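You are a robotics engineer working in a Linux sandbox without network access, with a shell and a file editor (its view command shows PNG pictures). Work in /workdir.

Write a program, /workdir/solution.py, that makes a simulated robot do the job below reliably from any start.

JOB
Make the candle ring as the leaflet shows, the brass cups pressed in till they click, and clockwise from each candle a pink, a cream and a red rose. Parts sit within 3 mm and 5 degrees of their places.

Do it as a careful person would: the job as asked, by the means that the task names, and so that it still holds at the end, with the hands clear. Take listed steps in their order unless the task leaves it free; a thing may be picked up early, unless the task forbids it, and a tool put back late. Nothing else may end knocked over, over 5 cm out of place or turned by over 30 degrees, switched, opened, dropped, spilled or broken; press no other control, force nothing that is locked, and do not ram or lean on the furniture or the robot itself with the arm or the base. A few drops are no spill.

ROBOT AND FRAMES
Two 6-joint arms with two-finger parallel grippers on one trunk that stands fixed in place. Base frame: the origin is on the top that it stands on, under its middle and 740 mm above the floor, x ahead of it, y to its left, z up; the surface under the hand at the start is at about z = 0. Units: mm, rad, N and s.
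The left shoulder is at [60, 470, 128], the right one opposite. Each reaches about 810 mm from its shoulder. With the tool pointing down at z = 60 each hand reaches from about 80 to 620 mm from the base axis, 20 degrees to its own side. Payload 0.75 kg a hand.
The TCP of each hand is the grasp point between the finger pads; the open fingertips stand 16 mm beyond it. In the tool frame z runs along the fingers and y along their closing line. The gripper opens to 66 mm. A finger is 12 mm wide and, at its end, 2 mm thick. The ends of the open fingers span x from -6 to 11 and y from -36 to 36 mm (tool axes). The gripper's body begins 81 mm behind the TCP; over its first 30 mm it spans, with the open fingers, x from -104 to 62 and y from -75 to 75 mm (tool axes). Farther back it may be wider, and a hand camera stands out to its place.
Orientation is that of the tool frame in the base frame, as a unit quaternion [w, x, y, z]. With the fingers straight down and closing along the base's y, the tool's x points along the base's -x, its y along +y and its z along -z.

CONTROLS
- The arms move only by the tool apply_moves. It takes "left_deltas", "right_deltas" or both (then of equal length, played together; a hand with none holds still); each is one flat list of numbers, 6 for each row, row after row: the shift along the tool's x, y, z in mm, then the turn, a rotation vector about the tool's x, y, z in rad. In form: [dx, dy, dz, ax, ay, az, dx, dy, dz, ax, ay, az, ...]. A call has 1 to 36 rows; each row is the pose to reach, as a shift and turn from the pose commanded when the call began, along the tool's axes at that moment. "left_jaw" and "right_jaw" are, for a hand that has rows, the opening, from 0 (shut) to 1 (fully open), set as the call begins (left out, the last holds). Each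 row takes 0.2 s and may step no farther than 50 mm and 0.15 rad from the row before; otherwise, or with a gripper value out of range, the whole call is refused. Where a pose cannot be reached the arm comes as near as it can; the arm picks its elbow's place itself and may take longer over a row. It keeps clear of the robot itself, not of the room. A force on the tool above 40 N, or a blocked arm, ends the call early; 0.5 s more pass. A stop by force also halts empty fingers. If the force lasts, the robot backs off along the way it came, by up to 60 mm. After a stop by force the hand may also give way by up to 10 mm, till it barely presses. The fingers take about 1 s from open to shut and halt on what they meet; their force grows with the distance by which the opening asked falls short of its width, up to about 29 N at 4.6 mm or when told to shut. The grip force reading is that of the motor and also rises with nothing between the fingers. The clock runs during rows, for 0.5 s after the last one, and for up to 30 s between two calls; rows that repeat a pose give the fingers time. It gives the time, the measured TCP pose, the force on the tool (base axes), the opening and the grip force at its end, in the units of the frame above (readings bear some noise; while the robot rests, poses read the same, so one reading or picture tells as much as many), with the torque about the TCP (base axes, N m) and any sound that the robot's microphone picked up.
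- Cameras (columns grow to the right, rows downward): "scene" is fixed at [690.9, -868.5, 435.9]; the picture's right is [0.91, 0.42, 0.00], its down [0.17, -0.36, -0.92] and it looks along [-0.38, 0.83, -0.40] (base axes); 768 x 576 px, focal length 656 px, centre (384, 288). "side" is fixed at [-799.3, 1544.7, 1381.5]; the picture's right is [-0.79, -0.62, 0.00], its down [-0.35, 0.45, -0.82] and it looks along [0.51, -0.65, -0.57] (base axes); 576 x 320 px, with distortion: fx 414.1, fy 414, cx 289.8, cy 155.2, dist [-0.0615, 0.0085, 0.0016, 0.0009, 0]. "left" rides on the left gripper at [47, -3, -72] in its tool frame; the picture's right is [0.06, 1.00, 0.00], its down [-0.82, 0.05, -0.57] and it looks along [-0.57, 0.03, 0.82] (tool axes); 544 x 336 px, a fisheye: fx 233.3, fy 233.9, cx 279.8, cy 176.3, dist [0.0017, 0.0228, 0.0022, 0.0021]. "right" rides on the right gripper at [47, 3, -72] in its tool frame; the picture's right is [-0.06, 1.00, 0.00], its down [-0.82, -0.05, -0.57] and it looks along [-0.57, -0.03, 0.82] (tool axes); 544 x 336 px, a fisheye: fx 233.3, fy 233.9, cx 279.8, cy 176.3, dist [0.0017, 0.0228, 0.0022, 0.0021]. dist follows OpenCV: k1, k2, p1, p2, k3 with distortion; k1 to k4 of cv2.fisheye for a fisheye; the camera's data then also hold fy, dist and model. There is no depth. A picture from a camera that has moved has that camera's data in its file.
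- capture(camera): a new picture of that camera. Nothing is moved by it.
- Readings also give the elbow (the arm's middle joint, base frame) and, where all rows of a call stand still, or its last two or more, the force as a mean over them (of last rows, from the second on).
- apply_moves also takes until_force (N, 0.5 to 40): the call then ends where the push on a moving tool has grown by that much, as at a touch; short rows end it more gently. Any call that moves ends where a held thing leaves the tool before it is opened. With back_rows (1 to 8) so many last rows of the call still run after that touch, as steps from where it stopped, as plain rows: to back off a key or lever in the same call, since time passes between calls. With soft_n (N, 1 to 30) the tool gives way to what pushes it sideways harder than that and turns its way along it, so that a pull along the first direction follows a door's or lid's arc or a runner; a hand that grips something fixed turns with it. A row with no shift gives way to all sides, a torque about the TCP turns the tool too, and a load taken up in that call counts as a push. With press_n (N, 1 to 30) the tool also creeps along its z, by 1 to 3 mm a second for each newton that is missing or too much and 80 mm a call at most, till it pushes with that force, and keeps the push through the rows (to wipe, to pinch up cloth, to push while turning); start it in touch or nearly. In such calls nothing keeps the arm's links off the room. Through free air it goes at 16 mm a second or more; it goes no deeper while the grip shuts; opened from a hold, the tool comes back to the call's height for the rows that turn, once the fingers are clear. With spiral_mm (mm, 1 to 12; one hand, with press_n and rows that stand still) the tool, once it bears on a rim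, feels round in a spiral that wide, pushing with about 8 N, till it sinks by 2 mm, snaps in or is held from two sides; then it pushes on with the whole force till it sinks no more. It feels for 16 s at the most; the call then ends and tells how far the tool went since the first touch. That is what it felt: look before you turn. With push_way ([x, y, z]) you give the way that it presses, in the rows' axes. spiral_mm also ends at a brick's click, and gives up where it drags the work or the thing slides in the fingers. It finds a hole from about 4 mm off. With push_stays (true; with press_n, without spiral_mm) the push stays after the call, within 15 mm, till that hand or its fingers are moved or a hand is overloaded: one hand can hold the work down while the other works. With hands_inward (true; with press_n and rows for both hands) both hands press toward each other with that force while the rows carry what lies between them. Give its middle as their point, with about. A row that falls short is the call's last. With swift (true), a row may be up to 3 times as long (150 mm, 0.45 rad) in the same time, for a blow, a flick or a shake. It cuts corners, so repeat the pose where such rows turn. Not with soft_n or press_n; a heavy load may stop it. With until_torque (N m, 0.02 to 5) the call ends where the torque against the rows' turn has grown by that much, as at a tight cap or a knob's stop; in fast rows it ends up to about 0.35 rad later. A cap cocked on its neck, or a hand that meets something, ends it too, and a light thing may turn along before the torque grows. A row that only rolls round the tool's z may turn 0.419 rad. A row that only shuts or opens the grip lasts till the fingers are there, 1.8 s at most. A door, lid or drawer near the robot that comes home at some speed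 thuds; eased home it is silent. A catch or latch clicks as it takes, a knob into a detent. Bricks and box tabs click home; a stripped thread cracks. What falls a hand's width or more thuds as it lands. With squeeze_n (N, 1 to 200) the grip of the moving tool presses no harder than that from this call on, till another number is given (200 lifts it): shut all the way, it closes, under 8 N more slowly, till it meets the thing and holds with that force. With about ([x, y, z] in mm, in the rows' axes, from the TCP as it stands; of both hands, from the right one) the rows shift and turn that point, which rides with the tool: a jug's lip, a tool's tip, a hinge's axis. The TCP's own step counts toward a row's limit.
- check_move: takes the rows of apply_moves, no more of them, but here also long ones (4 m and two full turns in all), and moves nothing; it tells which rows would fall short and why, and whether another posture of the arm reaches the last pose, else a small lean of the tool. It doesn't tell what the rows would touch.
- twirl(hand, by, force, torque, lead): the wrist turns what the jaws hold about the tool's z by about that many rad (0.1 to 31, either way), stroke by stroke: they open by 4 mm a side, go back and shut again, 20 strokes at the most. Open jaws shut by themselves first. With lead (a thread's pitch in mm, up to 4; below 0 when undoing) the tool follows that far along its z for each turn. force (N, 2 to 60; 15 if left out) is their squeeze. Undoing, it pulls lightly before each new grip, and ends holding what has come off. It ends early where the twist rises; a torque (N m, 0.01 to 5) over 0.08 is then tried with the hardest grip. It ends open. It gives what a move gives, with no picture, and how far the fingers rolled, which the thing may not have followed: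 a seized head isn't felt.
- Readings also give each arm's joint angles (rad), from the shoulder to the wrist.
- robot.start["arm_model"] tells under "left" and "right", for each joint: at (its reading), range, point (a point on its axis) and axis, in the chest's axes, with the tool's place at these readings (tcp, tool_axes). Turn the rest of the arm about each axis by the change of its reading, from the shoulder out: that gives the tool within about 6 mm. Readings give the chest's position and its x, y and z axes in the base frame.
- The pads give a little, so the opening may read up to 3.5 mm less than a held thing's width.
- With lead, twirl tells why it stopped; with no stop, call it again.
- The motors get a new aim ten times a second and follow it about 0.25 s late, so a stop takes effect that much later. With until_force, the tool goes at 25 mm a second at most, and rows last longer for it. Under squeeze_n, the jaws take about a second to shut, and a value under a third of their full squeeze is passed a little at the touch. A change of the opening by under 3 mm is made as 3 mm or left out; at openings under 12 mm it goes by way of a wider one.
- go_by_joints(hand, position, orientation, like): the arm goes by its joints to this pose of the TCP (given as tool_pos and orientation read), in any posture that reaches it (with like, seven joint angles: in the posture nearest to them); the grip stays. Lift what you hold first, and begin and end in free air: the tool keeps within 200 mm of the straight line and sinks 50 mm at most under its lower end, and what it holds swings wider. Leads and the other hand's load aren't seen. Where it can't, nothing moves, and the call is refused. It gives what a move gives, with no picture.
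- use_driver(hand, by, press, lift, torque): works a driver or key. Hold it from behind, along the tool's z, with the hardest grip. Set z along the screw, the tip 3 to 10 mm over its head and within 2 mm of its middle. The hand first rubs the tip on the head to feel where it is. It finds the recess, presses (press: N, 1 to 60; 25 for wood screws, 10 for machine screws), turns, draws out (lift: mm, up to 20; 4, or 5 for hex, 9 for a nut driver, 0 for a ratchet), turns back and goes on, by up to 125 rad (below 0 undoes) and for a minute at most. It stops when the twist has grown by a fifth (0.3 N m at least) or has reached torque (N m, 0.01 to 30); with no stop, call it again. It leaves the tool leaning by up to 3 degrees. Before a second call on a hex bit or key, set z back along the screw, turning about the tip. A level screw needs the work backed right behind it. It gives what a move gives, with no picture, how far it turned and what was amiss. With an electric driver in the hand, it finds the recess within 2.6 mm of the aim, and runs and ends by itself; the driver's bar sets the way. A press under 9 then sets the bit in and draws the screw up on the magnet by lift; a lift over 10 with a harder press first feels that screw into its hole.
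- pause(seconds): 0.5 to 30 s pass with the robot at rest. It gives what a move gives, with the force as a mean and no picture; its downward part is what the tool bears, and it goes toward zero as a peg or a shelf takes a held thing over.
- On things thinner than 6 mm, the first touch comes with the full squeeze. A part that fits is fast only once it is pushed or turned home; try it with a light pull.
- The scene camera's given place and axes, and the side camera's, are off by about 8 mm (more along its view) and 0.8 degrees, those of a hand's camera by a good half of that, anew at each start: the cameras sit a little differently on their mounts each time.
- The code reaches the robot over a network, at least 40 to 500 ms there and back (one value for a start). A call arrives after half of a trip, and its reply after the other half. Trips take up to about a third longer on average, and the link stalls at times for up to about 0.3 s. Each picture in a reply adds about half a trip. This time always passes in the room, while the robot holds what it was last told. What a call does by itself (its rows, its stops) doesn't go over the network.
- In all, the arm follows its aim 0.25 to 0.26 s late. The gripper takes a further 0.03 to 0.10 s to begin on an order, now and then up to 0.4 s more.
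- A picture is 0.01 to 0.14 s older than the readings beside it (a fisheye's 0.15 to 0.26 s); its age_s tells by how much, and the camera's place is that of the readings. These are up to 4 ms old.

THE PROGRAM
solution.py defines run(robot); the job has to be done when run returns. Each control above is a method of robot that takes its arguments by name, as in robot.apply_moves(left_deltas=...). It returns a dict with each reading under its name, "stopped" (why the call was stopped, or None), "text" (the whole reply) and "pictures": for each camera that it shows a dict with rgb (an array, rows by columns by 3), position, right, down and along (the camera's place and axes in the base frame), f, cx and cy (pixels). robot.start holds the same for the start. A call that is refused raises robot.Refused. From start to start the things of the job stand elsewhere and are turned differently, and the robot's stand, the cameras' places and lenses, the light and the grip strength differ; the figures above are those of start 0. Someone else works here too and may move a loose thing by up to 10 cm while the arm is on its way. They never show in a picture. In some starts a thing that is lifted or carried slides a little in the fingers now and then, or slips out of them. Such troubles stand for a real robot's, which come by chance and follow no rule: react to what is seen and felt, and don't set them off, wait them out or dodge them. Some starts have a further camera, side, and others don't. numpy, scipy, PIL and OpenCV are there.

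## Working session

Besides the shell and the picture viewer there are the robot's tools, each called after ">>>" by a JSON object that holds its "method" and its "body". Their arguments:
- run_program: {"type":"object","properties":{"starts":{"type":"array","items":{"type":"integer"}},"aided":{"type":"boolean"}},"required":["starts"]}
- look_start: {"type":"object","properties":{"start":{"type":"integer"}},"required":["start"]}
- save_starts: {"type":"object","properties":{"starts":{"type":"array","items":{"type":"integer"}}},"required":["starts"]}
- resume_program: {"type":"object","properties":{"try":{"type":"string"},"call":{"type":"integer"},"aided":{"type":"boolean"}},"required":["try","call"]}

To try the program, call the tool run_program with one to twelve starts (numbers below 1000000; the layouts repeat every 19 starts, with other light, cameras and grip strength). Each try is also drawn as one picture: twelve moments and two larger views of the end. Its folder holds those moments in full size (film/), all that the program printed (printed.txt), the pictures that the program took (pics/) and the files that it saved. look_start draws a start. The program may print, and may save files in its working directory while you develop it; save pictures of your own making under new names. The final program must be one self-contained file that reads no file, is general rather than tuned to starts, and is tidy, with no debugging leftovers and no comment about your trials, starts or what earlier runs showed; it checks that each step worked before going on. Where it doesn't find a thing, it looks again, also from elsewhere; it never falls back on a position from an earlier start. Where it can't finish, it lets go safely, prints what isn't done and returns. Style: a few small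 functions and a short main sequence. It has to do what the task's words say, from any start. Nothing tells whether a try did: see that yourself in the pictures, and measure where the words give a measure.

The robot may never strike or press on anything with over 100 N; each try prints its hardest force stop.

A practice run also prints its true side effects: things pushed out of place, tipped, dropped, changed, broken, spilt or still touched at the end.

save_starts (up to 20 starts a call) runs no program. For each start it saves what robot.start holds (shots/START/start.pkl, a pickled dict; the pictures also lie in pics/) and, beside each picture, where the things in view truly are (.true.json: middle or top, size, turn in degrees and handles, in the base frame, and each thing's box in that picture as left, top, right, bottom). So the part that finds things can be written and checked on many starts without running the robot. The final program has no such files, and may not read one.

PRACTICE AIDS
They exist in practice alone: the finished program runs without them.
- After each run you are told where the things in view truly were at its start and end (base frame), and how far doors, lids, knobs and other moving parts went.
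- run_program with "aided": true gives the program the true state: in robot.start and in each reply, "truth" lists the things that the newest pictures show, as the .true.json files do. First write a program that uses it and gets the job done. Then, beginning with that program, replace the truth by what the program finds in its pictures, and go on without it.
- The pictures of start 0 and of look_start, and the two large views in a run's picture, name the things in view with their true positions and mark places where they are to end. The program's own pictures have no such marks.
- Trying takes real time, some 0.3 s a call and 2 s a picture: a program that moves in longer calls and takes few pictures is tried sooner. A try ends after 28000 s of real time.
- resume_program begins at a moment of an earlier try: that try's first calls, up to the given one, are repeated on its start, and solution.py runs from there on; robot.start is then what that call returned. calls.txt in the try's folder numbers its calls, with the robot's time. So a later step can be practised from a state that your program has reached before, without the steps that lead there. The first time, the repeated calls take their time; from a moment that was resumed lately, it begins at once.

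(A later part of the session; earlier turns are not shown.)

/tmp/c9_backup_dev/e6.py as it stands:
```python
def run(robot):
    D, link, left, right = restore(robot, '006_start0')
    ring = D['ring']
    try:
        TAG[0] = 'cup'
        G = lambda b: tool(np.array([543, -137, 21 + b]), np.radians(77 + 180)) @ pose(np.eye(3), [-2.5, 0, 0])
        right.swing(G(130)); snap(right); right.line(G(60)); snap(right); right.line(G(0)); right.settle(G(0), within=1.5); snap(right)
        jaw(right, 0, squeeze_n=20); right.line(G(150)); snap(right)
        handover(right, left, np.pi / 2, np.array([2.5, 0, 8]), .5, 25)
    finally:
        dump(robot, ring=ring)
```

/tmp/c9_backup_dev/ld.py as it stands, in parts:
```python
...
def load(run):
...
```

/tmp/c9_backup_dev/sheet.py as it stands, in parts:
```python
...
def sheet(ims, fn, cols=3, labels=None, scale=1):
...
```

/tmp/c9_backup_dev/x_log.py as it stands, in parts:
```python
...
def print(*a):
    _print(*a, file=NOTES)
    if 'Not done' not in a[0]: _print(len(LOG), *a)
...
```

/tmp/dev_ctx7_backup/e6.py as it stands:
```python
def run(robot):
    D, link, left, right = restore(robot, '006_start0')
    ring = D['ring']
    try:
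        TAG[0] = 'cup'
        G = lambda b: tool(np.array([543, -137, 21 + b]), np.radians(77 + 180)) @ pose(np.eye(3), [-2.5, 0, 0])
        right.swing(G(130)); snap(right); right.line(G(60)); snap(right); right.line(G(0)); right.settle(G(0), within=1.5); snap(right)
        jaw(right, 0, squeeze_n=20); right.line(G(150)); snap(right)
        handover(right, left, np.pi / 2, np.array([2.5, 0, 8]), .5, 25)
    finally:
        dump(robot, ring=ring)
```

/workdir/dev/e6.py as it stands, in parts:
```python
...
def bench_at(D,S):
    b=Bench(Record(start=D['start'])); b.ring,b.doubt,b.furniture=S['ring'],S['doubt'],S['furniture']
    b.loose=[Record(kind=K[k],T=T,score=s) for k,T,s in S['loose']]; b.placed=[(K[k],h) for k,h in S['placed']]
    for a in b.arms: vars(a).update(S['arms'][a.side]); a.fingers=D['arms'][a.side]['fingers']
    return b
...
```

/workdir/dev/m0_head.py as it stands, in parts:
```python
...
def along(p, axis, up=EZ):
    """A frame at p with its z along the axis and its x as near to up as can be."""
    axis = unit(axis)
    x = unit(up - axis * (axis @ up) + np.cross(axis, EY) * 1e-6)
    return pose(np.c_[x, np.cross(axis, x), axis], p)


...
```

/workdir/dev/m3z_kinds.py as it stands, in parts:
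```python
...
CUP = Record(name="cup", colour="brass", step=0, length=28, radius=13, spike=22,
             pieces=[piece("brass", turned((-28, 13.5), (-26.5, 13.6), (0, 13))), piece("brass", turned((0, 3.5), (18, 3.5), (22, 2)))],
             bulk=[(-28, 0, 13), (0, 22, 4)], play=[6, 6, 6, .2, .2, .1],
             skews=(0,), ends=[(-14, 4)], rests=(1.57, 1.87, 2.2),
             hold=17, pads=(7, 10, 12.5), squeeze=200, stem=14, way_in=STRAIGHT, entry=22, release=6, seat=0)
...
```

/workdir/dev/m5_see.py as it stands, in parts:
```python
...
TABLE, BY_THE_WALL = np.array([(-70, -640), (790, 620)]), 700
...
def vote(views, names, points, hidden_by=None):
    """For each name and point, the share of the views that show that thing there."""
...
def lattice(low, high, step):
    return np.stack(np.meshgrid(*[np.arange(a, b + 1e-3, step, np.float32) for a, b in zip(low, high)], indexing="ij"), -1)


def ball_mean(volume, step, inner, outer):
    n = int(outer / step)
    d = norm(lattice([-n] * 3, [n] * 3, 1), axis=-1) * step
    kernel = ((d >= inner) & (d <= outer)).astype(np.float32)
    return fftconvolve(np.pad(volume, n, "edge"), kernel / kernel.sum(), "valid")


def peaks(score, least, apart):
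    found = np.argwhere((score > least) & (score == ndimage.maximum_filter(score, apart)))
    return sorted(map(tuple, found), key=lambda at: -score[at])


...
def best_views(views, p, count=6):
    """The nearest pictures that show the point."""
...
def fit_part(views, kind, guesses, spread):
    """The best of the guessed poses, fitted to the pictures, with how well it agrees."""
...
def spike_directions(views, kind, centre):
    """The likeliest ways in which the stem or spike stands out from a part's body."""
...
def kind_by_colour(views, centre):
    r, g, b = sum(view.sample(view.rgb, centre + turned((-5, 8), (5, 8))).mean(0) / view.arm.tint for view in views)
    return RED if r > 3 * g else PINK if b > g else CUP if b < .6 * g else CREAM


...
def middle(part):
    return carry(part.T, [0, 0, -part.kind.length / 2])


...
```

```bash
cd /workdir/dev; python build.py; cat e6.py; cat ld.py; cat pr.py; cat x_log.py; python pr.py 031_start56 2>&1 | tail -60 | cut -c1-260
```

```text
1478 lines; longest 158
from ld import *
K={k.name:k for k in (CUP,COLLAR,CANDLE,RED,CREAM,PINK)}
def bench_at(D,S):
    b=Bench(Record(start=D['start'])); b.ring,b.doubt,b.furniture=S['ring'],S['doubt'],S['furniture']
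    b.loose=[Record(kind=K[k],T=T,score=s) for k,T,s in S['loose']]; b.placed=[(K[k],h) for k,h in S['placed']]
    for a in b.arms: vars(a).update(S['arms'][a.side]); a.fingers=D['arms'][a.side]['fingers']
    return b
if __name__=='__main__':
  ims=[];lab=[]
  for s in (55,56,60,59):
    D=load(f'030_start{s}'); b=bench_at(D,D['end']); views=list(D['V'].values())[-40:]
    cups=[p for p in b.loose if p.kind is CUP]
    ease={a:ease_of_placing(b,a,CUP,8) for a in b.arms}
    for c in cups:
        print(s,middle(c),c.T[:3,2],[round(plan_grasp(b,a,c,ease[a]).room,1) for a in b.arms])
    p=middle(cups[0]) if cups else np.array([650,-160,13.])
    for v in best_views(views,p,3): ims.append(v.rgb); lab.append(f'{s} {v.i}')
    del D
  sheet(ims,'/tmp/a.png',3,lab)
import pickle, sys, glob, os
sys.path.insert(0,'/workdir/dev')
from sheet import sheet
from plot import plots
for f in sorted(glob.glob('/workdir/dev/m[0-9]*_*.py')): exec(compile(open(f).read(),f,'exec'))
np.set_printoptions(precision=2, suppress=True, linewidth=170)
class FakeLink:
    def __init__(s,last): s.last=last
def load(run):
    D=pickle.load(open(f'/workdir/runs/{run}/log.pkl','rb'))
    link=FakeLink(D['start']); arms={}
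    for s in SIDE:
        arms[s]=a=Arm.__new__(Arm); a.link=link; a.side=s; a.__dict__.update(D['arms'][s])
    D['arm']=arms; V={}; files=sorted([f for f in glob.glob(f'/workdir/runs/{run}/pics/*.png') if '/000_' not in f],key=lambda f:int(os.path.basename(f).split('_')[0]))
    for i,e in enumerate(D['log']):
        if e['name']=='capture' and e['args']['camera'] in SIDE:
            pic=e['reply']['pictures'][e['args']['camera']]
            if pic['rgb'] is None: pic['rgb']=cv2.imread(files[len(V)])[...,::-1].copy()
            a=arms[e['args']['camera']]; link.call=lambda *x,**k: e['reply']
            a.error=e.get('error',a.error); v=a.look(); v.gap=e.get('gap',66); v.i=i; v.tag=e['tag']; V[i]=v
        elif 'time' in e['reply']: link.last=e['reply']
    D['V']=V
    return D
def aims(D,side):
    """(index, aim rows, reading) for each move of a side"""
    a=D['arm'][side]; a.link.last=D['start']; aim=a.reading(); out=[]
    for i,e in enumerate(D['log']):
        if e['name']=='go_by_joints' and e['args']['hand']==side:
            w,x,y,z=e['args']['orientation']; aim=pose(Rotation.from_quat([x,y,z,w]).as_matrix(),e['args']['position'])
        if e['name']=='apply_moves' and side+'_deltas' in e['args']:
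            rows=[aim@motion(d) for d in np.reshape(e['args'][side+'_deltas'],(-1,6))]
            a.link.last=e['reply']; out.append((i,rows,a.reading())); aim=rows[-1]
            if e['reply']['stopped']: aim=a.reading()
    return out
exec(open('/workdir/dev/x_col.py').read())
import json
STARTS=[1,2,3,4,5,9,10,12,15,16,17,18]
def truth(s):
    T={}
    for f in glob.glob(f'/workdir/shots/{s%19}/pics/*.true.json'):
        for t in json.load(open(f))['things']: T[(t['name'],*t['centre'])]=t
    return list(T.values())
STARTS=list(range(19))
def survey_run(s): return load(os.path.basename(glob.glob(f'/workdir/runs/01[45]_start{s}')[0]))
_survey_run=survey_run
def survey_run(s):
    D=_survey_run(s); ring,E=pickle.load(open('/workdir/dev/recal.pkl','rb'))[s]
    for k,a in D['arm'].items(): a.error=E[k]
    for v in D['V'].values(): v.arm.locate(v)
    D['ring']=ring
    return D
_survey_run2=survey_run
def survey_run(s):
    D=_survey_run2(s); D['views']=list(D['V'].values())
    for a in D['arm'].values(): balance(a,D['views'])
    T=truth(s); D['off']=np.r_[D['ring'][:2]-[t for t in T if 'ring' in t['name']][0]['centre'][:2],0]; D['truth']=T
    return D
# compact view of a run's print-out: pr.py RUN [from to]
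import sys,re
run=sys.argv[1]; lo,hi=(map(int,sys.argv[2:4]) if len(sys.argv)>3 else (0,1e9)); out=''
import os; n=0; f=f'/workdir/runs/{run}/notes.txt'
for l in open(f if os.path.exists(f) else f.replace('notes','printed')):
    w=l.split()
    if not w: continue
    if not w[0].isdigit():
        if lo<=n<=hi and 'Not done' not in l: out+='\n  !! '+l.strip()[:150]
        continue
    n=int(w[0])
    if not lo<=n<=hi: continue
    v=[[float(x) for x in g.split()] for g in re.findall(r'\[([-\d.\sinfe+]*)\]',l)]
    mag=lambda a:sum(x*x for x in a[:3])**.5
    k=w[1]
    if k=='==': out+=f'\n{n} '+l.split('==')[1].split('t=')[0].strip()+':'
    elif k=='pick': out+=f' pick {w[2][0]}({v[0][0]:.0f},{v[0][1]:.0f},{v[0][2]:.0f}) r{float(l.split("room")[1].split()[0]):.0f} s{min(v[1]):.1f}'
    elif k=='gap': out+=f' g{float(w[2]):.0f}'
    elif k=='measure': out+=f' M{min(v[0]):.1f}/{mag(v[1]):.0f}'
    elif k=='joint': out+=f'J{min(v[0]):.1f}/{mag(v[1]):.0f}'
    elif k=='hand_over': out+=f' H{w[2][0]}{float(w[3]):.0f}'
    elif k=='lag': out+=f' L{v[0][2]:.0f}'
    elif k=='press': out+=f' P{w[2]}'
    elif k=='offset': out+=f' O{mag(v[1]):.0f}'+('?' if max(v[0])<.45 else '')
    elif k=='put': out+=f' DOWN({v[0][0]:.0f},{v[0][1]:.0f})'
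    elif k=='travel': out+=f' T{float(w[-1]):.0f}'
    elif k=='settle': out+=' ~' if mag(v[0])>1.5 else ''
    elif k=='loose': out+=f'\n{n} survey: {l.count(";")} loose'
    elif k=='end': out+='\n'+l.strip()
    elif k=='STOP': out+=' STOP('+l.split(':')[1].strip()[:60]+')'
    elif k=='SOUND': out+=' ♪' if 'snap' in l else ' '+l.split("'")[1][:30]
    elif k=='ring' and v and len(v[0])==3 and mag(v[0])>4: out+=f' RING{mag(v[0]):.0f}'
    elif k=='DROP': out+=f' DROP({v[0][0]:.0f},{v[0][1]:.0f},{v[0][2]:.0f})'
    elif k=='check': out+=' C'
print(re.sub(r'( C)+',lambda m:' C%d'%(len(m[0])//2),out))


import pickle, time as _t, copy, traceback
LOG, SNAPS, TAG, BENCH = [], {}, [None], []
T0 = _t.time()
NOTES = open('notes.txt', 'w', buffering=1); _print = print
def note(*a): _print(len(LOG), *a, file=NOTES)
def print(*a):
    _print(*a, file=NOTES)
    if 'Not done' not in a[0]: _print(len(LOG), *a)
_call = Link.call
def _logged(self, name, **kw):
    r = _call(self, name, **kw)
    LOG.append(dict(name=name, args=kw, reply=dict(r), tag=TAG[0]))
    if name == 'capture': LOG[-1]['reply']['pictures'] = {k: dict(p, rgb=None) for k, p in r['pictures'].items()}
    if r.get('stopped'): note('STOP', TAG[0], r['stopped'])
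    s = [l for l in r['text'].split('\n') if 'sound' in l or 'heard' in l or 'out of reach' in l]
    if s: note('SOUND', str(s)[:200])
    return r
Link.call = _logged
_look = Arm.look
def _logged_look(self):
    v = _look(self)
    LOG[-1]['error'] = self.error.copy(); LOG[-1]['gap'] = v.gap; LOG[-1]['held'] = self.held and (self.held.kind.name, self.held.T.copy())
    return v
Arm.look = _logged_look
_init = Bench.__init__
def _logged_init(self, robot):
    _init(self, robot); BENCH.append(self)
Bench.__init__ = _logged_init
KINDS = {k.name: k for k in (CUP, COLLAR, CANDLE, RED, CREAM, PINK)}
def state(b):
    return copy.deepcopy(dict(ring=b.ring, doubt=b.doubt, furniture=b.furniture, loose=[(p.kind.name, p.T, p.score) for p in b.loose], placed=[(k.name, h) for k, h in b.placed],
                arms={a.side: {k: v for k, v in vars(a).items() if k not in ('link', 'other', 'held', 'fingers')} for a in b.arms}))
_install = install
def install(bench, kind, hole):
    TAG[0] = '%s %d' % (kind.name, hole); SNAPS[len(LOG)] = state(bench)
    note('==', TAG[0], 't=%.0f cpu=%.0f wall=%.0f' % (bench.arms[0].link.last['time'], _t.process_time(), _t.time() - T0), bench.ring)
    return _install(bench, kind, hole)
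def restore(robot, run, n):
    D = pickle.load(open('/workdir/runs/%s/log.pkl' % run, 'rb')); S = D['snaps'][n]
    b = Bench(Record(start=D['start'])); link = b.arms[0].link; link.robot, link.last = robot, robot.start
    if 'time' not in link.last: link.call('pause', seconds=.5)
    b.ring, b.doubt, b.furniture = S['ring'], S['doubt'], S['furniture']
    b.loose = [Record(kind=KINDS[k], T=T, score=s) for k, T, s in S['loose']]; b.placed = [(KINDS[k], h) for k, h in S['placed']]
    for a in b.arms: vars(a).update(S['arms'][a.side]); a.fingers = D['arms'][a.side]['fingers']
    LOG[:] = D['log'][:n]; SNAPS.update({k: v for k, v in D['snaps'].items() if k < n}); robot.start = D['start']
    return b
_run = run
def run(robot):
    try:
        _run(robot)
    except Exception:
        traceback.print_exc(file=__import__('sys').stdout)
    finally:
        b = BENCH[0]; _print('placed', len(b.placed)); note('end t=%.0f' % b.arms[0].link.last['time'], len(b.placed), b.ring)
        pickle.dump(dict(log=LOG, start=dict(robot.start), snaps=SNAPS, end=state(b), arms={a.side: {k: v for k, v in vars(a).items() if k not in ('link', 'other', 'held')} for a in b.arms}), open('log.pkl', 'wb'))
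np.set_printoptions(precision=2, suppress=True, linewidth=200)

126 survey: 18 loose
126 cup 0: pick r(399,-362,14) r9 s0.8 g26 M0.6/0 T0 Hl7 Hr26 M0.6/1 DROP(310,17,152) heard: thud
  !! Trouble: deliberate drop
301 survey: 18 loose
301 cup 0: pick r(472,-324,13) r8 s0.8 g26 M0.6/1 T8 Hl7 Hr26 M0.6/2 M0.5/0J0.5/0 L3 L7 P8 P13 ♪ P18 P23
369 cup 4: pick r(569,-19,13) r-1 s0.9 g26 DROP(576,-6,44)
  !! Trouble: deliberate drop
509 survey: 16 loose
509 cup 4: pick l(390,138,14) r-3 s0.7 g26 M0.6/2 T8 Hr6 Hl26 M0.6/1 M0.6/0J0.6/0 L3 L4 P8 P13 ♪ P18 P23
583 cup 8:
  !! Trouble: no cup is in sight and reach
709 survey: 15 loose
709 cup 8:
  !! Trouble: no cup is in sight and reach
831 survey: 15 loose
831 cup 8:
  !! Trouble: no cup is in sight and reach
953 survey: 15 loose
953 cup 8:
  !! Trouble: no cup is in sight and reach
1075 survey: 16 loose
1075 cup 8: pick r(555,-112,14) r6 s0.8 g6 DROP(566,-120,43)
  !! Trouble: deliberate drop
1220 survey: 15 loose
1220 cup 8:
  !! Trouble: no cup is in sight and reach
1220 end t=2395 2 [358.72  96.46   0.02]
```

```bash
cd /workdir/dev; grep -a " loose " ../runs/031_start56/notes.txt | cut -c1-900; cat > e13.py <<'E'
from e6 import *
import ld,time,functools; ld.note=lambda *a:None
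D=load('031_start56')
ims=[];lab=[]
for n in (583,831,1075):
    S=D['snaps'][min(k for k in D['snaps'] if k>=n)]; b=bench_at(D,S)
    for a in b.arms: a.other=b.arms[1-b.arms.index(a)]
    print(n,[(p.kind.name,middle(p).round(),p.T[:3,2],round(p.score,2)) for p in b.loose if p.kind is CUP])
    views=[v for i,v in D['V'].items() if i<n][-40:]
    for v in best_views(views,np.array([560,-112,14.]),3): ims.append(v.rgb); lab.append(f'{n} {v.i}')
sheet(ims,'/tmp/a.png',3,lab)
E
python e13.py
```

```text
126 loose pink rose [188. -35.  22.] 1.55; collar [268. -80.   9.] 1.54; collar [ 250. -204.    9.] 1.51; collar [ 176. -319.   10.] 1.50; pink rose [292. 443.  47.] 1.48; red rose [489. 189.  22.] 1.45; red rose [480. 437.  21.] 1.41; pink rose [ 48. 326.  21.] 1.36; red rose [374. 239.  24.] 1.31; cup [ 472. -324.   13.] 1.31; cup [ 399. -362.   14.] 1.31; candle [ 496. -239.   61.] 1.27; cup [568. -19.  14.] 1.23; candle [ 503. -103.   61.] 1.20; candle [ 499. -171.   61.] 1.17; cream rose [387. 525.  20.] 1.16; cream rose [111. 245.  20.] 1.11; cream rose [271. 577.  22.] 0.95;
301 loose collar [268. -80.   8.] 1.57; pink rose [188. -35.  23.] 1.55; collar [ 250. -204.    9.] 1.53; collar [ 176. -319.    9.] 1.50; pink rose [293. 444.  48.] 1.49; red rose [489. 189.  22.] 1.45; red rose [374. 239.  24.] 1.35; red rose [480. 437.  24.] 1.34; cup [ 472. -324.   13.] 1.33; pink rose [ 49. 327.  21.] 1.33; cup [569. -19.  13.] 1.29; candle [ 503. -103.   61.] 1.25; candle [ 497. -239.   61.] 1.22; cup [390. 138.  14.] 1.17; candle [ 500. -171.   61.] 1.17; cream rose [388. 522.  18.] 1.15; cream rose [111. 244.  19.] 1.09; cream rose [270. 581.  18.] 1.02;
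509 loose collar [268. -80.   8.] 1.55; pink rose [188. -35.  22.] 1.54; collar [ 250. -203.    9.] 1.53; collar [ 176. -319.    9.] 1.51; pink rose [292. 444.  47.] 1.49; red rose [488. 189.  22.] 1.44; red rose [479. 439.  23.] 1.38; pink rose [ 48. 327.  21.] 1.37; red rose [374. 240.  24.] 1.34; candle [ 496. -239.   61.] 1.34; candle [ 503. -103.   61.] 1.30; candle [ 500. -171.   61.] 1.18; cup [390. 138.  14.] 1.18; cream rose [386. 525.  24.] 1.16; cream rose [112. 245.  20.] 1.14; cream rose [271. 577.  21.] 1.01;
709 loose pink rose [188. -35.  23.] 1.55; collar [268. -80.   8.] 1.52; collar [ 250. -204.    9.] 1.52; pink rose [293. 444.  47.] 1.49; collar [ 176. -319.    9.] 1.48; red rose [482. 441.  22.] 1.43; red rose [489. 189.  22.] 1.41; red rose [374. 241.  23.] 1.37; pink rose [ 48. 327.  21.] 1.35; candle [ 503. -103.   61.] 1.27; candle [ 496. -239.   61.] 1.25; candle [ 499. -171.   61.] 1.19; cream rose [387. 526.  21.] 1.17; cream rose [112. 245.  19.] 1.14; cream rose [271. 577.  20.] 1.03;
831 loose collar [268. -80.   8.] 1.55; pink rose [188. -35.  22.] 1.54; collar [ 176. -319.    9.] 1.52; collar [ 250. -203.    8.] 1.51; pink rose [292. 444.  47.] 1.48; red rose [482. 441.  22.] 1.43; red rose [489. 189.  22.] 1.37; red rose [374. 241.  23.] 1.37; pink rose [ 48. 327.  21.] 1.35; candle [ 497. -239.   61.] 1.32; candle [ 503. -103.   61.] 1.31; candle [ 500. -171.   61.] 1.24; cream rose [112. 245.  19.] 1.10; cream rose [388. 522.  18.] 1.07; cream rose [270. 578.  20.] 0.99;
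953 loose pink rose [188. -35.  23.] 1.55; collar [268. -80.   9.] 1.54; collar [ 250. -204.    9.] 1.53; collar [ 175. -319.    9.] 1.50; pink rose [292. 444.  46.] 1.49; red rose [489. 189.  21.] 1.41; pink rose [ 48. 327.  21.] 1.37; red rose [480. 442.  24.] 1.37; red rose [374. 241.  24.] 1.34; candle [ 496. -239.   61.] 1.22; candle [ 503. -103.   61.] 1.21; candle [ 499. -171.   61.] 1.17; cream rose [388. 523.  18.] 1.11; cream rose [115. 246.  20.] 1.10; cream rose [270. 577.  20.] 0.89;
1075 loose pink rose [188. -35.  24.] 1.56; collar [ 250. -204.    8.] 1.53; collar [268. -80.   9.] 1.52; collar [ 176. -319.    8.] 1.52; pink rose [292. 444.  46.] 1.51; red rose [489. 189.  21.] 1.47; red rose [481. 441.  21.] 1.42; pink rose [ 48. 326.  21.] 1.34; candle [ 502. -103.   61.] 1.33; red rose [374. 241.  24.] 1.33; candle [ 496. -239.   61.] 1.27; candle [ 499. -171.   61.] 1.19; cream rose [112. 245.  20.] 1.17; cream rose [388. 522.  16.] 1.10; cream rose [269. 581.  14.] 1.01; cup [ 555. -112.   14.] 0.97;
1220 loose pink rose [188. -35.  23.] 1.55; collar [268. -80.   9.] 1.55; collar [ 250. -204.    8.] 1.52; collar [ 176. -319.    9.] 1.52; pink rose [292. 444.  47.] 1.49; red rose [482. 441.  20.] 1.42; red rose [489. 189.  22.] 1.39; pink rose [ 48. 327.  21.] 1.37; candle [ 503. -103.   61.] 1.36; red rose [374. 241.  23.] 1.36; candle [ 496. -239.   61.] 1.30; cream rose [386. 525.  22.] 1.20; candle [ 500. -171.   61.] 1.16; cream rose [112. 245.  19.] 1.12; cream rose [268. 582.  17.] 1.09;
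583 []
831 []
1075 [('cup', array([ 555., -112.,   14.]), array([ 0.83, -0.56, -0.05]), np.float64(0.97))]
```

View /tmp/a.png

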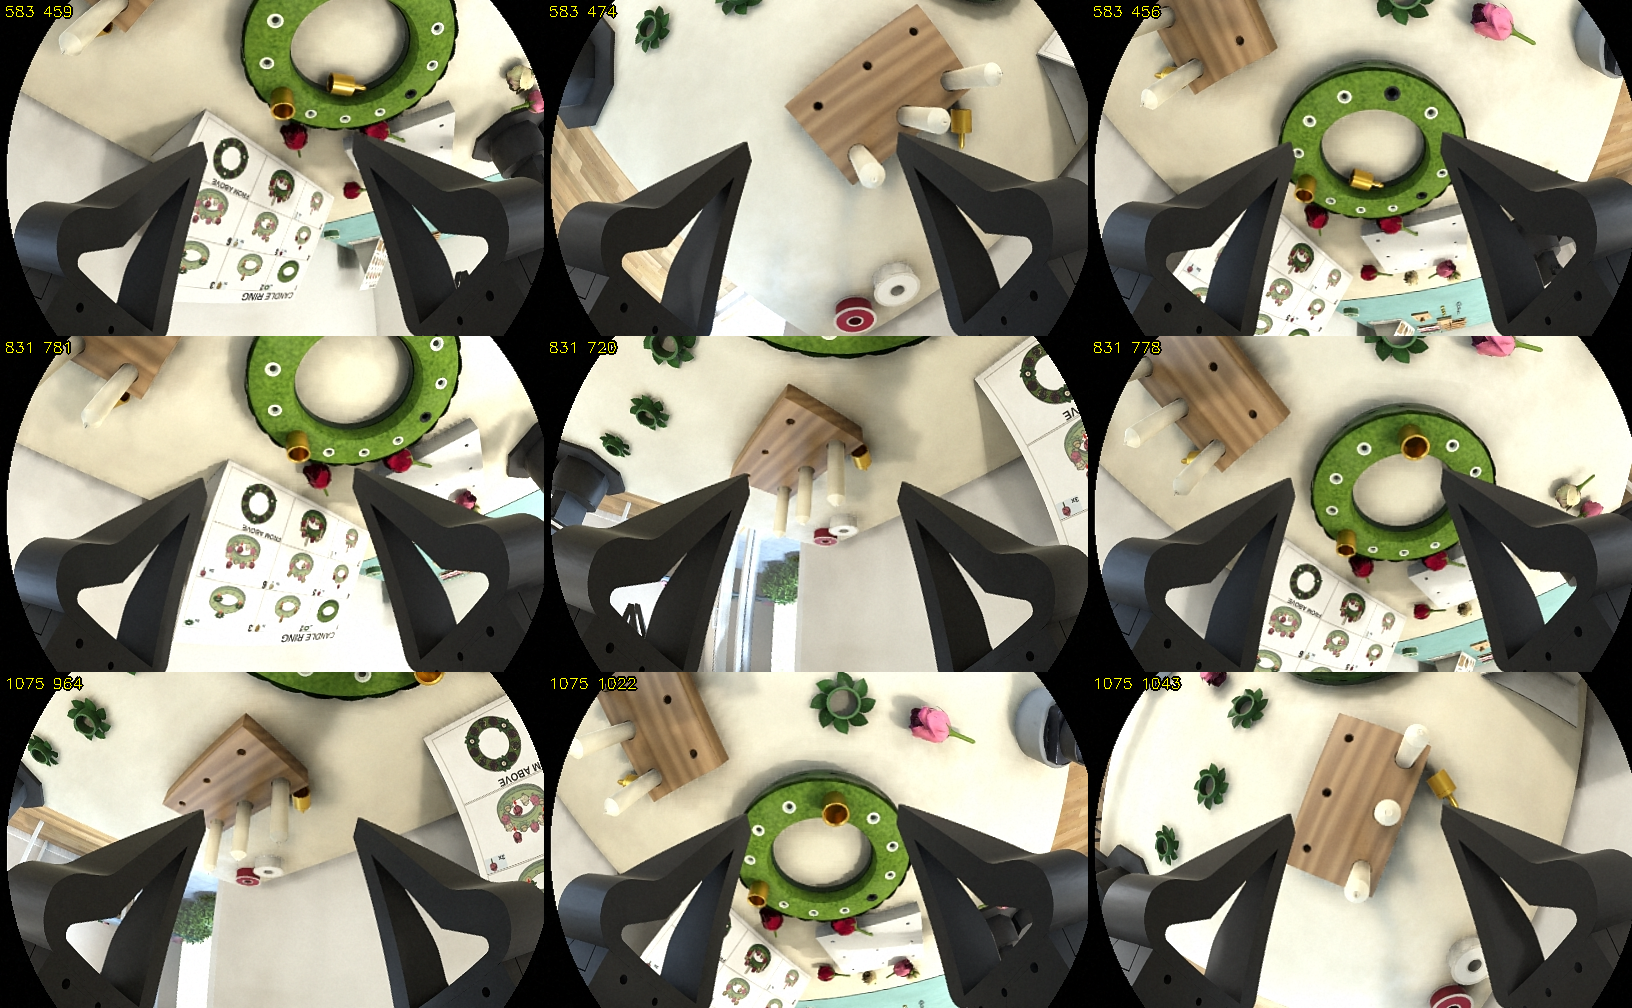

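```bash
cd /workdir/dev; cat > e14.py <<'E'
from e6 import *
import ld,time,functools; ld.note=lambda *a:None
D=load('031_start56')
for n in (509,709,831,953,1075,1220):
    views=[v for i,v in D['V'].items() if i<n][-40:]
    points = lattice((*TABLE[0], -10), (*TABLE[1], 100), 5)
    volume=vote(views,['brass'],points)[0]; size,z=15,points[...,2]
    blob = (ball_mean(volume, 5, 0, size - 3) - ball_mean(volume, 5, size + 3, size + 10)) * (z > 9) * (z < 80)
    out=[]
    for at in peaks(blob,.08,7)[:12]:
        c=points[at]; near=best_views(views,c); kind=kind_by_colour(near,c)
        guesses = (along(c + way * CUP.length / 2, way) for way in spike_directions(near, CUP, c))
        part = fit_part(near, CUP, guesses, [8, 8, 8, .3, .3, .01])
        out.append(f'{c.astype(int)} {blob[at]:.2f} {kind.name[:3]} {part.score:.2f}')
    print(n,*out,sep=' | ')
E
python e14.py
```

```text
509 | [450  95  40] 0.58 cup 0.54 | [395 135  20] 0.52 cup 0.65 | [ 560 -115   15] 0.40 cre 0.50 | [125 250  25] 0.19 cre 0.05 | [ 65 330  20] 0.15 cre 0.24 | [265 570  10] 0.14 cre 0.14 | [ 535 -175   70] 0.13 cre 0.11 | [465 445  25] 0.12 cre 0.08 | [570 -10  15] 0.12 cre 0.03 | [390 510  25] 0.11 cre 0.04 | [375  95  60] 0.11 cre 0.12 | [-70 395  20] 0.11 cre 0.07
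709 | [310  15  55] 0.58 cup 0.48 | [455 100  40] 0.54 cup 0.51 | [ 560 -115   15] 0.40 cre 0.42 | [125 255  20] 0.20 cre 0.04 | [265 570  10] 0.15 cre 0.09 | [ 65 330  25] 0.15 cre 0.20 | [ 525 -180   75] 0.13 cre 0.09 | [475 460  20] 0.12 cre 0.21 | [495  95  10] 0.12 cre 0.11 | [385 510  30] 0.12 cre -0.01 | [  0 520  45] 0.10 pin 0.00 | [-70 350  25] 0.09 cre 0.01
831 | [310  15  60] 0.58 cup 0.53 | [455 100  40] 0.55 cup 0.54 | [ 560 -120   15] 0.41 cre 0.47 | [130 250  30] 0.20 cre 0.24 | [ 535 -135   75] 0.18 cre 0.10 | [ 65 330  20] 0.16 cre 0.29 | [265 570  10] 0.15 cre -0.25 | [530 -85  50] 0.14 cre 0.12 | [390 510  25] 0.12 cre 0.09 | [-15 520  75] 0.11 pin 0.20 | [470 460  25] 0.11 cre 0.15 | [ 505 -120   65] 0.11 cre 0.09
953 | [310  15  60] 0.60 cup 0.52 | [455 100  40] 0.56 cup 0.52 | [ 560 -120   15] 0.42 cre 0.53 | [125 255  20] 0.19 cre 0.12 | [ 65 330  20] 0.15 cre 0.23 | [530 -90  50] 0.14 cre 0.13 | [265 570  10] 0.14 cre -0.22 | [390 505  35] 0.13 cre 0.21 | [470 455  20] 0.10 cre 0.05 | [-60 385  30] 0.09 cre 0.05 | [ 430 -235   30] 0.09 cre 0.23 | [-20 530  60] 0.09 cre 0.13
1075 | [310  15  55] 0.58 cup 0.54 | [455 100  40] 0.55 cup 0.52 | [ 560 -120   15] 0.40 cup 0.57 | [125 250  25] 0.22 cre 0.17 | [ 545 -130   75] 0.17 cre 0.09 | [ 515 -120   55] 0.16 cre 0.14 | [ 65 330  20] 0.15 cre 0.25 | [265 570  10] 0.15 cre 0.09 | [390 505  35] 0.12 cre 0.11 | [475 460  25] 0.11 cre 0.11 | [-55 525  55] 0.11 cre 0.17 | [ 535 -160   60] 0.10 cre 0.04
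1220 | [310  15  55] 0.58 cup 0.50 | [455 100  40] 0.55 cup 0.49 | [ 580 -185   10] 0.38 cre 0.45 | [130 250  30] 0.19 cre 0.21 | [ 560 -185   75] 0.18 cre 0.11 | [325 -15  10] 0.17 cup 0.16 | [265 570  10] 0.16 cre 0.15 | [ 65 330  20] 0.16 cre -0.01 | [-70 390  25] 0.14 cre 0.07 | [-20 525  70] 0.14 pin 0.17 | [ 560 -215   50] 0.12 cre 0.26 | [475 460  30] 0.11 cre 0.31
```

```bash
cd /workdir/dev; cat ed.py evalsee.py x_drop.py; for s in 59 60 68; do python pr.py 031_start$s | tail -22 | cut -c1-200; done
```

```text
def sub(f,a,b,n=1):
    s=open('/workdir/dev/'+f).read(); assert s.count(a)>=1,(f,a); open('/workdir/dev/'+f,'w').write(s.replace(a,b) if n==0 else s.replace(a,b,n))
from ld import *
import time
for s in map(int,sys.argv[1:]):
    D=survey_run(s); V=D['views']; t=time.time(); lo,hi=(-70,-640),(700,620)
    note=lambda *a: None
    F=dict(rack=find_plate(V,'white',RACK,45),block=find_plate(V,'wood',BLOCK,90)); F['leaflet']=find_plate(V,'white',LEAFLET,45,Room([solid(F['rack'],0,25,0,(100,100))]))
    print(s,*['%s (%.0f %.0f %.1f)'%(n,T[0,3],T[1,3],np.degrees(np.arctan2(T[1,0],T[0,0]))) for n,T in F.items()],end='')
    parts=find_parts(V,lo,hi,F['block'])
    for k in (CUP,COLLAR,CANDLE,RED,CREAM,PINK):
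        o=''
        for p in [p for p in parts if p.kind is k][:4]:
            T=p.T
            if k is CUP: o+=' %.2f'%(p.score); continue
            tr=min([t for t in D['truth'] if k.name.split()[-1] in t['name']],key=lambda t:norm(t['centre']+D['off']-T[:3,3]))
            e=(T[:3,3] if k.spike else middle(p))-tr['centre']-D['off']
            o+=' %.2f'%p.score+('(%.0fmm)'%(norm(e)) if norm(e)>10 else '')
        print(' |',k.name[:4],o,end='')
    pickle.dump(dict(F=F,parts=[(p.kind.name,p.T,p.score) for p in parts],ring=D['ring'],err={k:a.error for k,a in D['arm'].items()}),open(f'seen/{s}.pkl','wb'))
    print(flush=True)

def _run(robot):
    bench = Bench(robot); rng = np.random.default_rng(int(robot.start['pictures']['left']['rgb'].sum()))
    for arm in bench.arms: arm.sync()
    bench.survey()
    for kind in (CANDLE, CANDLE, CANDLE, COLLAR, CUP, COLLAR):
        try:
            TAG[0] = 'drop ' + kind.name
            plan = pick(bench, kind, {arm: {s: -10 * abs(s - .6) for s in SLANTS} for arm in bench.arms}); arm = plan.arm
            mode = rng.choice(3) if kind is CANDLE else 2
            if mode == 0: arm.line(shifted(plan.poses[0], EZ * rng.uniform(40, 85) + rng.normal(size=3) * [4, 4, 0]))
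            else:
                p = np.r_[bench.ring[:2], 0] + heading(np.array(rng.uniform(-2.6, -.8))) * rng.uniform(90, 200) + EZ * rng.uniform(110, 150)
                d = shoulder(arm.side) - p
                bench.go(arm, holding(arm.held, along(p, -EZ + rng.normal(size=3) * .12, d)))
            note('DROP', kind.name, mode, arm.here()[:3, 3])
            arm.held = None; arm.grip(60); arm.back_off(50); bench.park(arm)
        except Trouble as t:
            print('Trouble', t); succeeds(clear_hands, bench)
    TAG[0] = 'after'; succeeds(bench.survey, 1)
1328 collar 4: pick r(206,-204,8) r9 s0.7 g34 M0.2/1 L0 L-1 O2 O1
1363 collar 8: pick r(305,-443,8) r9 s0.7 g34 DROP(348,69,168)
  !! Trouble: deliberate drop
1510 survey: 13 loose
1510 collar 8: pick r(401,13,6) r9 s0.6 ~ g32 STOP(the held thing left the tool; the commanded pose is now the )
  !! Trouble: the right arm stopped: stopped in row 3 (right hand): the held thing left the tool; the commanded pose is now the measured one
1655 survey: 13 loose
1655 collar 8: pick r(405,17,6) r9 s0.6 ~ STOP(the held thing left the tool; the commanded pose is now the ) g0
  !! Trouble: the fingers missed a collar
1797 survey: 13 loose
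1797 collar 8: pick r(411,22,6) r9 s0.5 g32 DOWN(190,-1)
1817 collar 8: pick l(190,-1,37) r9 s0.0
  !! Trouble: a collar is not where it was
1953 survey: 13 loose
1953 collar 8: pick r(161,45,6) r9 s0.6 g33 DOWN(131,-20)
1976 collar 8: pick r(131,-20,37) r9 s0.0
  !! Trouble: a collar is not where it was
2108 survey: 13 loose
2108 collar 8: pick r(103,24,6) r9 s0.6 g33 DOWN(151,-20)
2131 collar 8: pick l(151,-20,36) r8 s0.0
  !! Trouble: a collar is not where it was
2144 end t=3831 5 [391.94  -0.     0.01]
794 collar 4: pick r(370,-507,7) r9 s0.7 g33 M0.7/2 L-1 L-0 O0 O1
831 collar 8: pick r(224,-509,7) r9 s0.7 g33 T2 DROP(359,-290,206)
  !! Trouble: deliberate drop
981 survey: 13 loose
981 collar 8: pick r(300,-331,36) r9 s0.7 g32 DOWN(151,-200)
998 collar 8: pick r(151,-200,36) r9 s0.0
  !! Trouble: a collar is not where it was
1126 survey: 13 loose
1126 collar 8: pick r(115,-175,7) r9 s0.6 g32 DOWN(130,0)
1143 collar 8: pick r(130,0,36) r9 s0.0
  !! Trouble: a collar is not where it was
1276 survey: 13 loose
1276 collar 8: T2 pick r(94,18,6) r3 s0.6 ~ g32 STOP(the held thing left the tool; the commanded pose is now the )
  !! Trouble: the right arm stopped: stopped in row 3 (right hand): the held thing left the tool; the commanded pose is now the measured one
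1422 survey: 13 loose
1422 collar 8: pick l(75,40,6) r9 s0.5 STOP(the held thing left the tool; the commanded pose is now the ) g0
  !! Trouble: the fingers missed a collar
1560 survey: 13 loose
1560 collar 8: pick l(76,21,6) r8 s0.5 ~ g32 DOWN(132,-0)
1589 collar 8: pick l(132,-0,37) r9 s0.0
  !! Trouble: a collar is not where it was
1598 end t=3071 5 [315.7  -49.79  -0.03]
1291 collar 8: pick r(145,-328,8) r9 s0.6 g33 DROP(304,22,165) heard: thud
  !! Trouble: deliberate drop
1440 survey: 13 loose
1440 collar 8: pick l(344,-82,6) r9 s0.4 ~ g33 DOWN(151,-20)
1463 collar 8: pick r(151,-20,37) r9 s0.0
  !! Trouble: a collar is not where it was
1599 survey: 13 loose
1599 collar 8: pick l(144,-53,6) r9 s0.6 STOP(the held thing left the tool; the commanded pose is now the ) g0
  !! Trouble: the fingers missed a collar
1738 survey: 13 loose
1738 collar 8: pick r(131,-66,6) r9 s0.6 g32 DOWN(170,-2)
1757 collar 8: pick r(170,-2,35) r9 s0.0
  !! Trouble: a collar is not where it was
1888 survey: 13 loose
1888 collar 8: pick r(132,24,7) r9 s0.6 ~ g32 DOWN(151,-20)
1914 collar 8: pick l(151,-20,35) r9 s0.0
  !! Trouble: a collar is not where it was
2049 survey: 13 loose
2049 collar 8: pick r(120,-9,6) r9 s0.6 g33 DOWN(151,-40)
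2069 collar 8: pick r(151,-40,36) r9 s0.0
  !! Trouble: a collar is not where it was
2078 end t=3986 5 [353.39 -48.86   0.02]
```

```bash
cd /workdir/dev; for s in 59 67; do python pr.py 031_start$s | grep -a -B3 "left the tool" | grep -a -v "^--" | grep -a cup | cut -c1-260; grep -a -B6 "STOP cup" ../runs/031_start$s/notes.txt | cut -c1-220; done
```

```text
855 cup 8: pick l(201,47,15) r9 s0.8 g26 M0.4/2 T-2 Hr0 M0.3/1 M0.3/0 M0.3/0 M0.3/1 M0.3/0 T2 Hr0 T8 M0.3/0 DOWN(213,30)
  !! Trouble: a cup could not be set in
1056 cup 8: pick r(208,31,13) r8 s0.8 g26 STOP(the held thing left the tool; the commanded pose is now the ) heard: thud
1056 loose pink rose [382. 410.  22.] 1.44; pink rose [201. 344.  24.] 1.44; pink rose [474. 313.  23.] 1.43; red rose [486. 404.  26.] 1.43; collar [ 305. -443.    9.] 1.43; collar [ 206. -204.    8.] 1.42; red rose [81
1056 == cup 8 t=1842 cpu=141 wall=1593 [391.09  -0.81   0.01]
1056   ease [-11.   -9.5  -8.  -10. ] [-11.23  -5.5   -4.    -6.  ]
1062   pick right [208.01  30.95  13.13] room 8.1 gap 44 shown [0.84 0.79] change [ 1.16  0.23  0.05 -0.    0.03  0.  ] needed 0.45 aside 0 cup
1066     at [-0.21 -0.8  -1.07  0.   -0.   -0.  ] room 8.2 gap 44
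1068     gap 25.7
1071 STOP cup 8 stopped in row 12 (right hand): the held thing left the tool; the commanded pose is now the measured one
482 cup 4: pick r(479,-447,13) r9 s0.6 g7 DOWN(127,30)
500 cup 4: pick r(127,30,15) r9 s0.8 g26 STOP(the held thing left the tool; the commanded pose is now the ) heard: thud
875 cup 8: pick r(127,31,17) r9 s0.1
  !! Trouble: a cup is not where it was
1006 cup 8: pick r(142,39,14) r9 s0.8 g26 STOP(the held thing left the tool; the commanded pose is now the )
499   put down [126.94  30.35  15.49]
500 == cup 4 t=1082 cpu=82 wall=896 [317.74 -32.76  -0.12]
500   ease [-4.3 -1.5  0.  -2. ] [-3.  -1.5  0.  -2. ]
506   pick right [126.94  30.35  15.49] room 9.0 gap 44 shown [0.85 0.79] change [-1.36  2.71 -0.83 -0.   -0.    0.01] needed 0.35 aside 0 cup
509     at [ 1.18 -0.86  0.05  0.   -0.    0.  ] room 6.6 gap 44
511     gap 25.8
513 STOP cup 4 stopped in row 5 (right hand): the held thing left the tool; the commanded pose is now the measured one
--
1006 loose collar [ 212. -521.    7.] 1.53; collar [ 150. -345.    8.] 1.50; pink rose [243. 420.  22.] 1.48; red rose [446. 349.  21.] 1.47; pink rose [ 31. 237.  20.] 1.43; collar [ 126. -134.    8.] 1.41; red rose [11
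1006 == cup 8 t=2160 cpu=158 wall=1683 [317.8  -32.68  -0.12]
1006   ease [-3.  -1.5  0.  -2. ] [-3.  -1.5  0.  -2. ]
1012   pick right [141.6   38.63  13.81] room 8.7 gap 44 shown [0.83 0.79] change [ 1.58  0.49 -0.02  0.01  0.08 -0.01] needed 0.22 aside 0 cup
1015     at [-0.05  1.   -0.15 -0.   -0.01 -0.  ] room 8.6 gap 44
1017     gap 25.9
1018 STOP cup 8 stopped in row 7 (right hand): the held thing left the tool; the commanded pose is now the measured one
```

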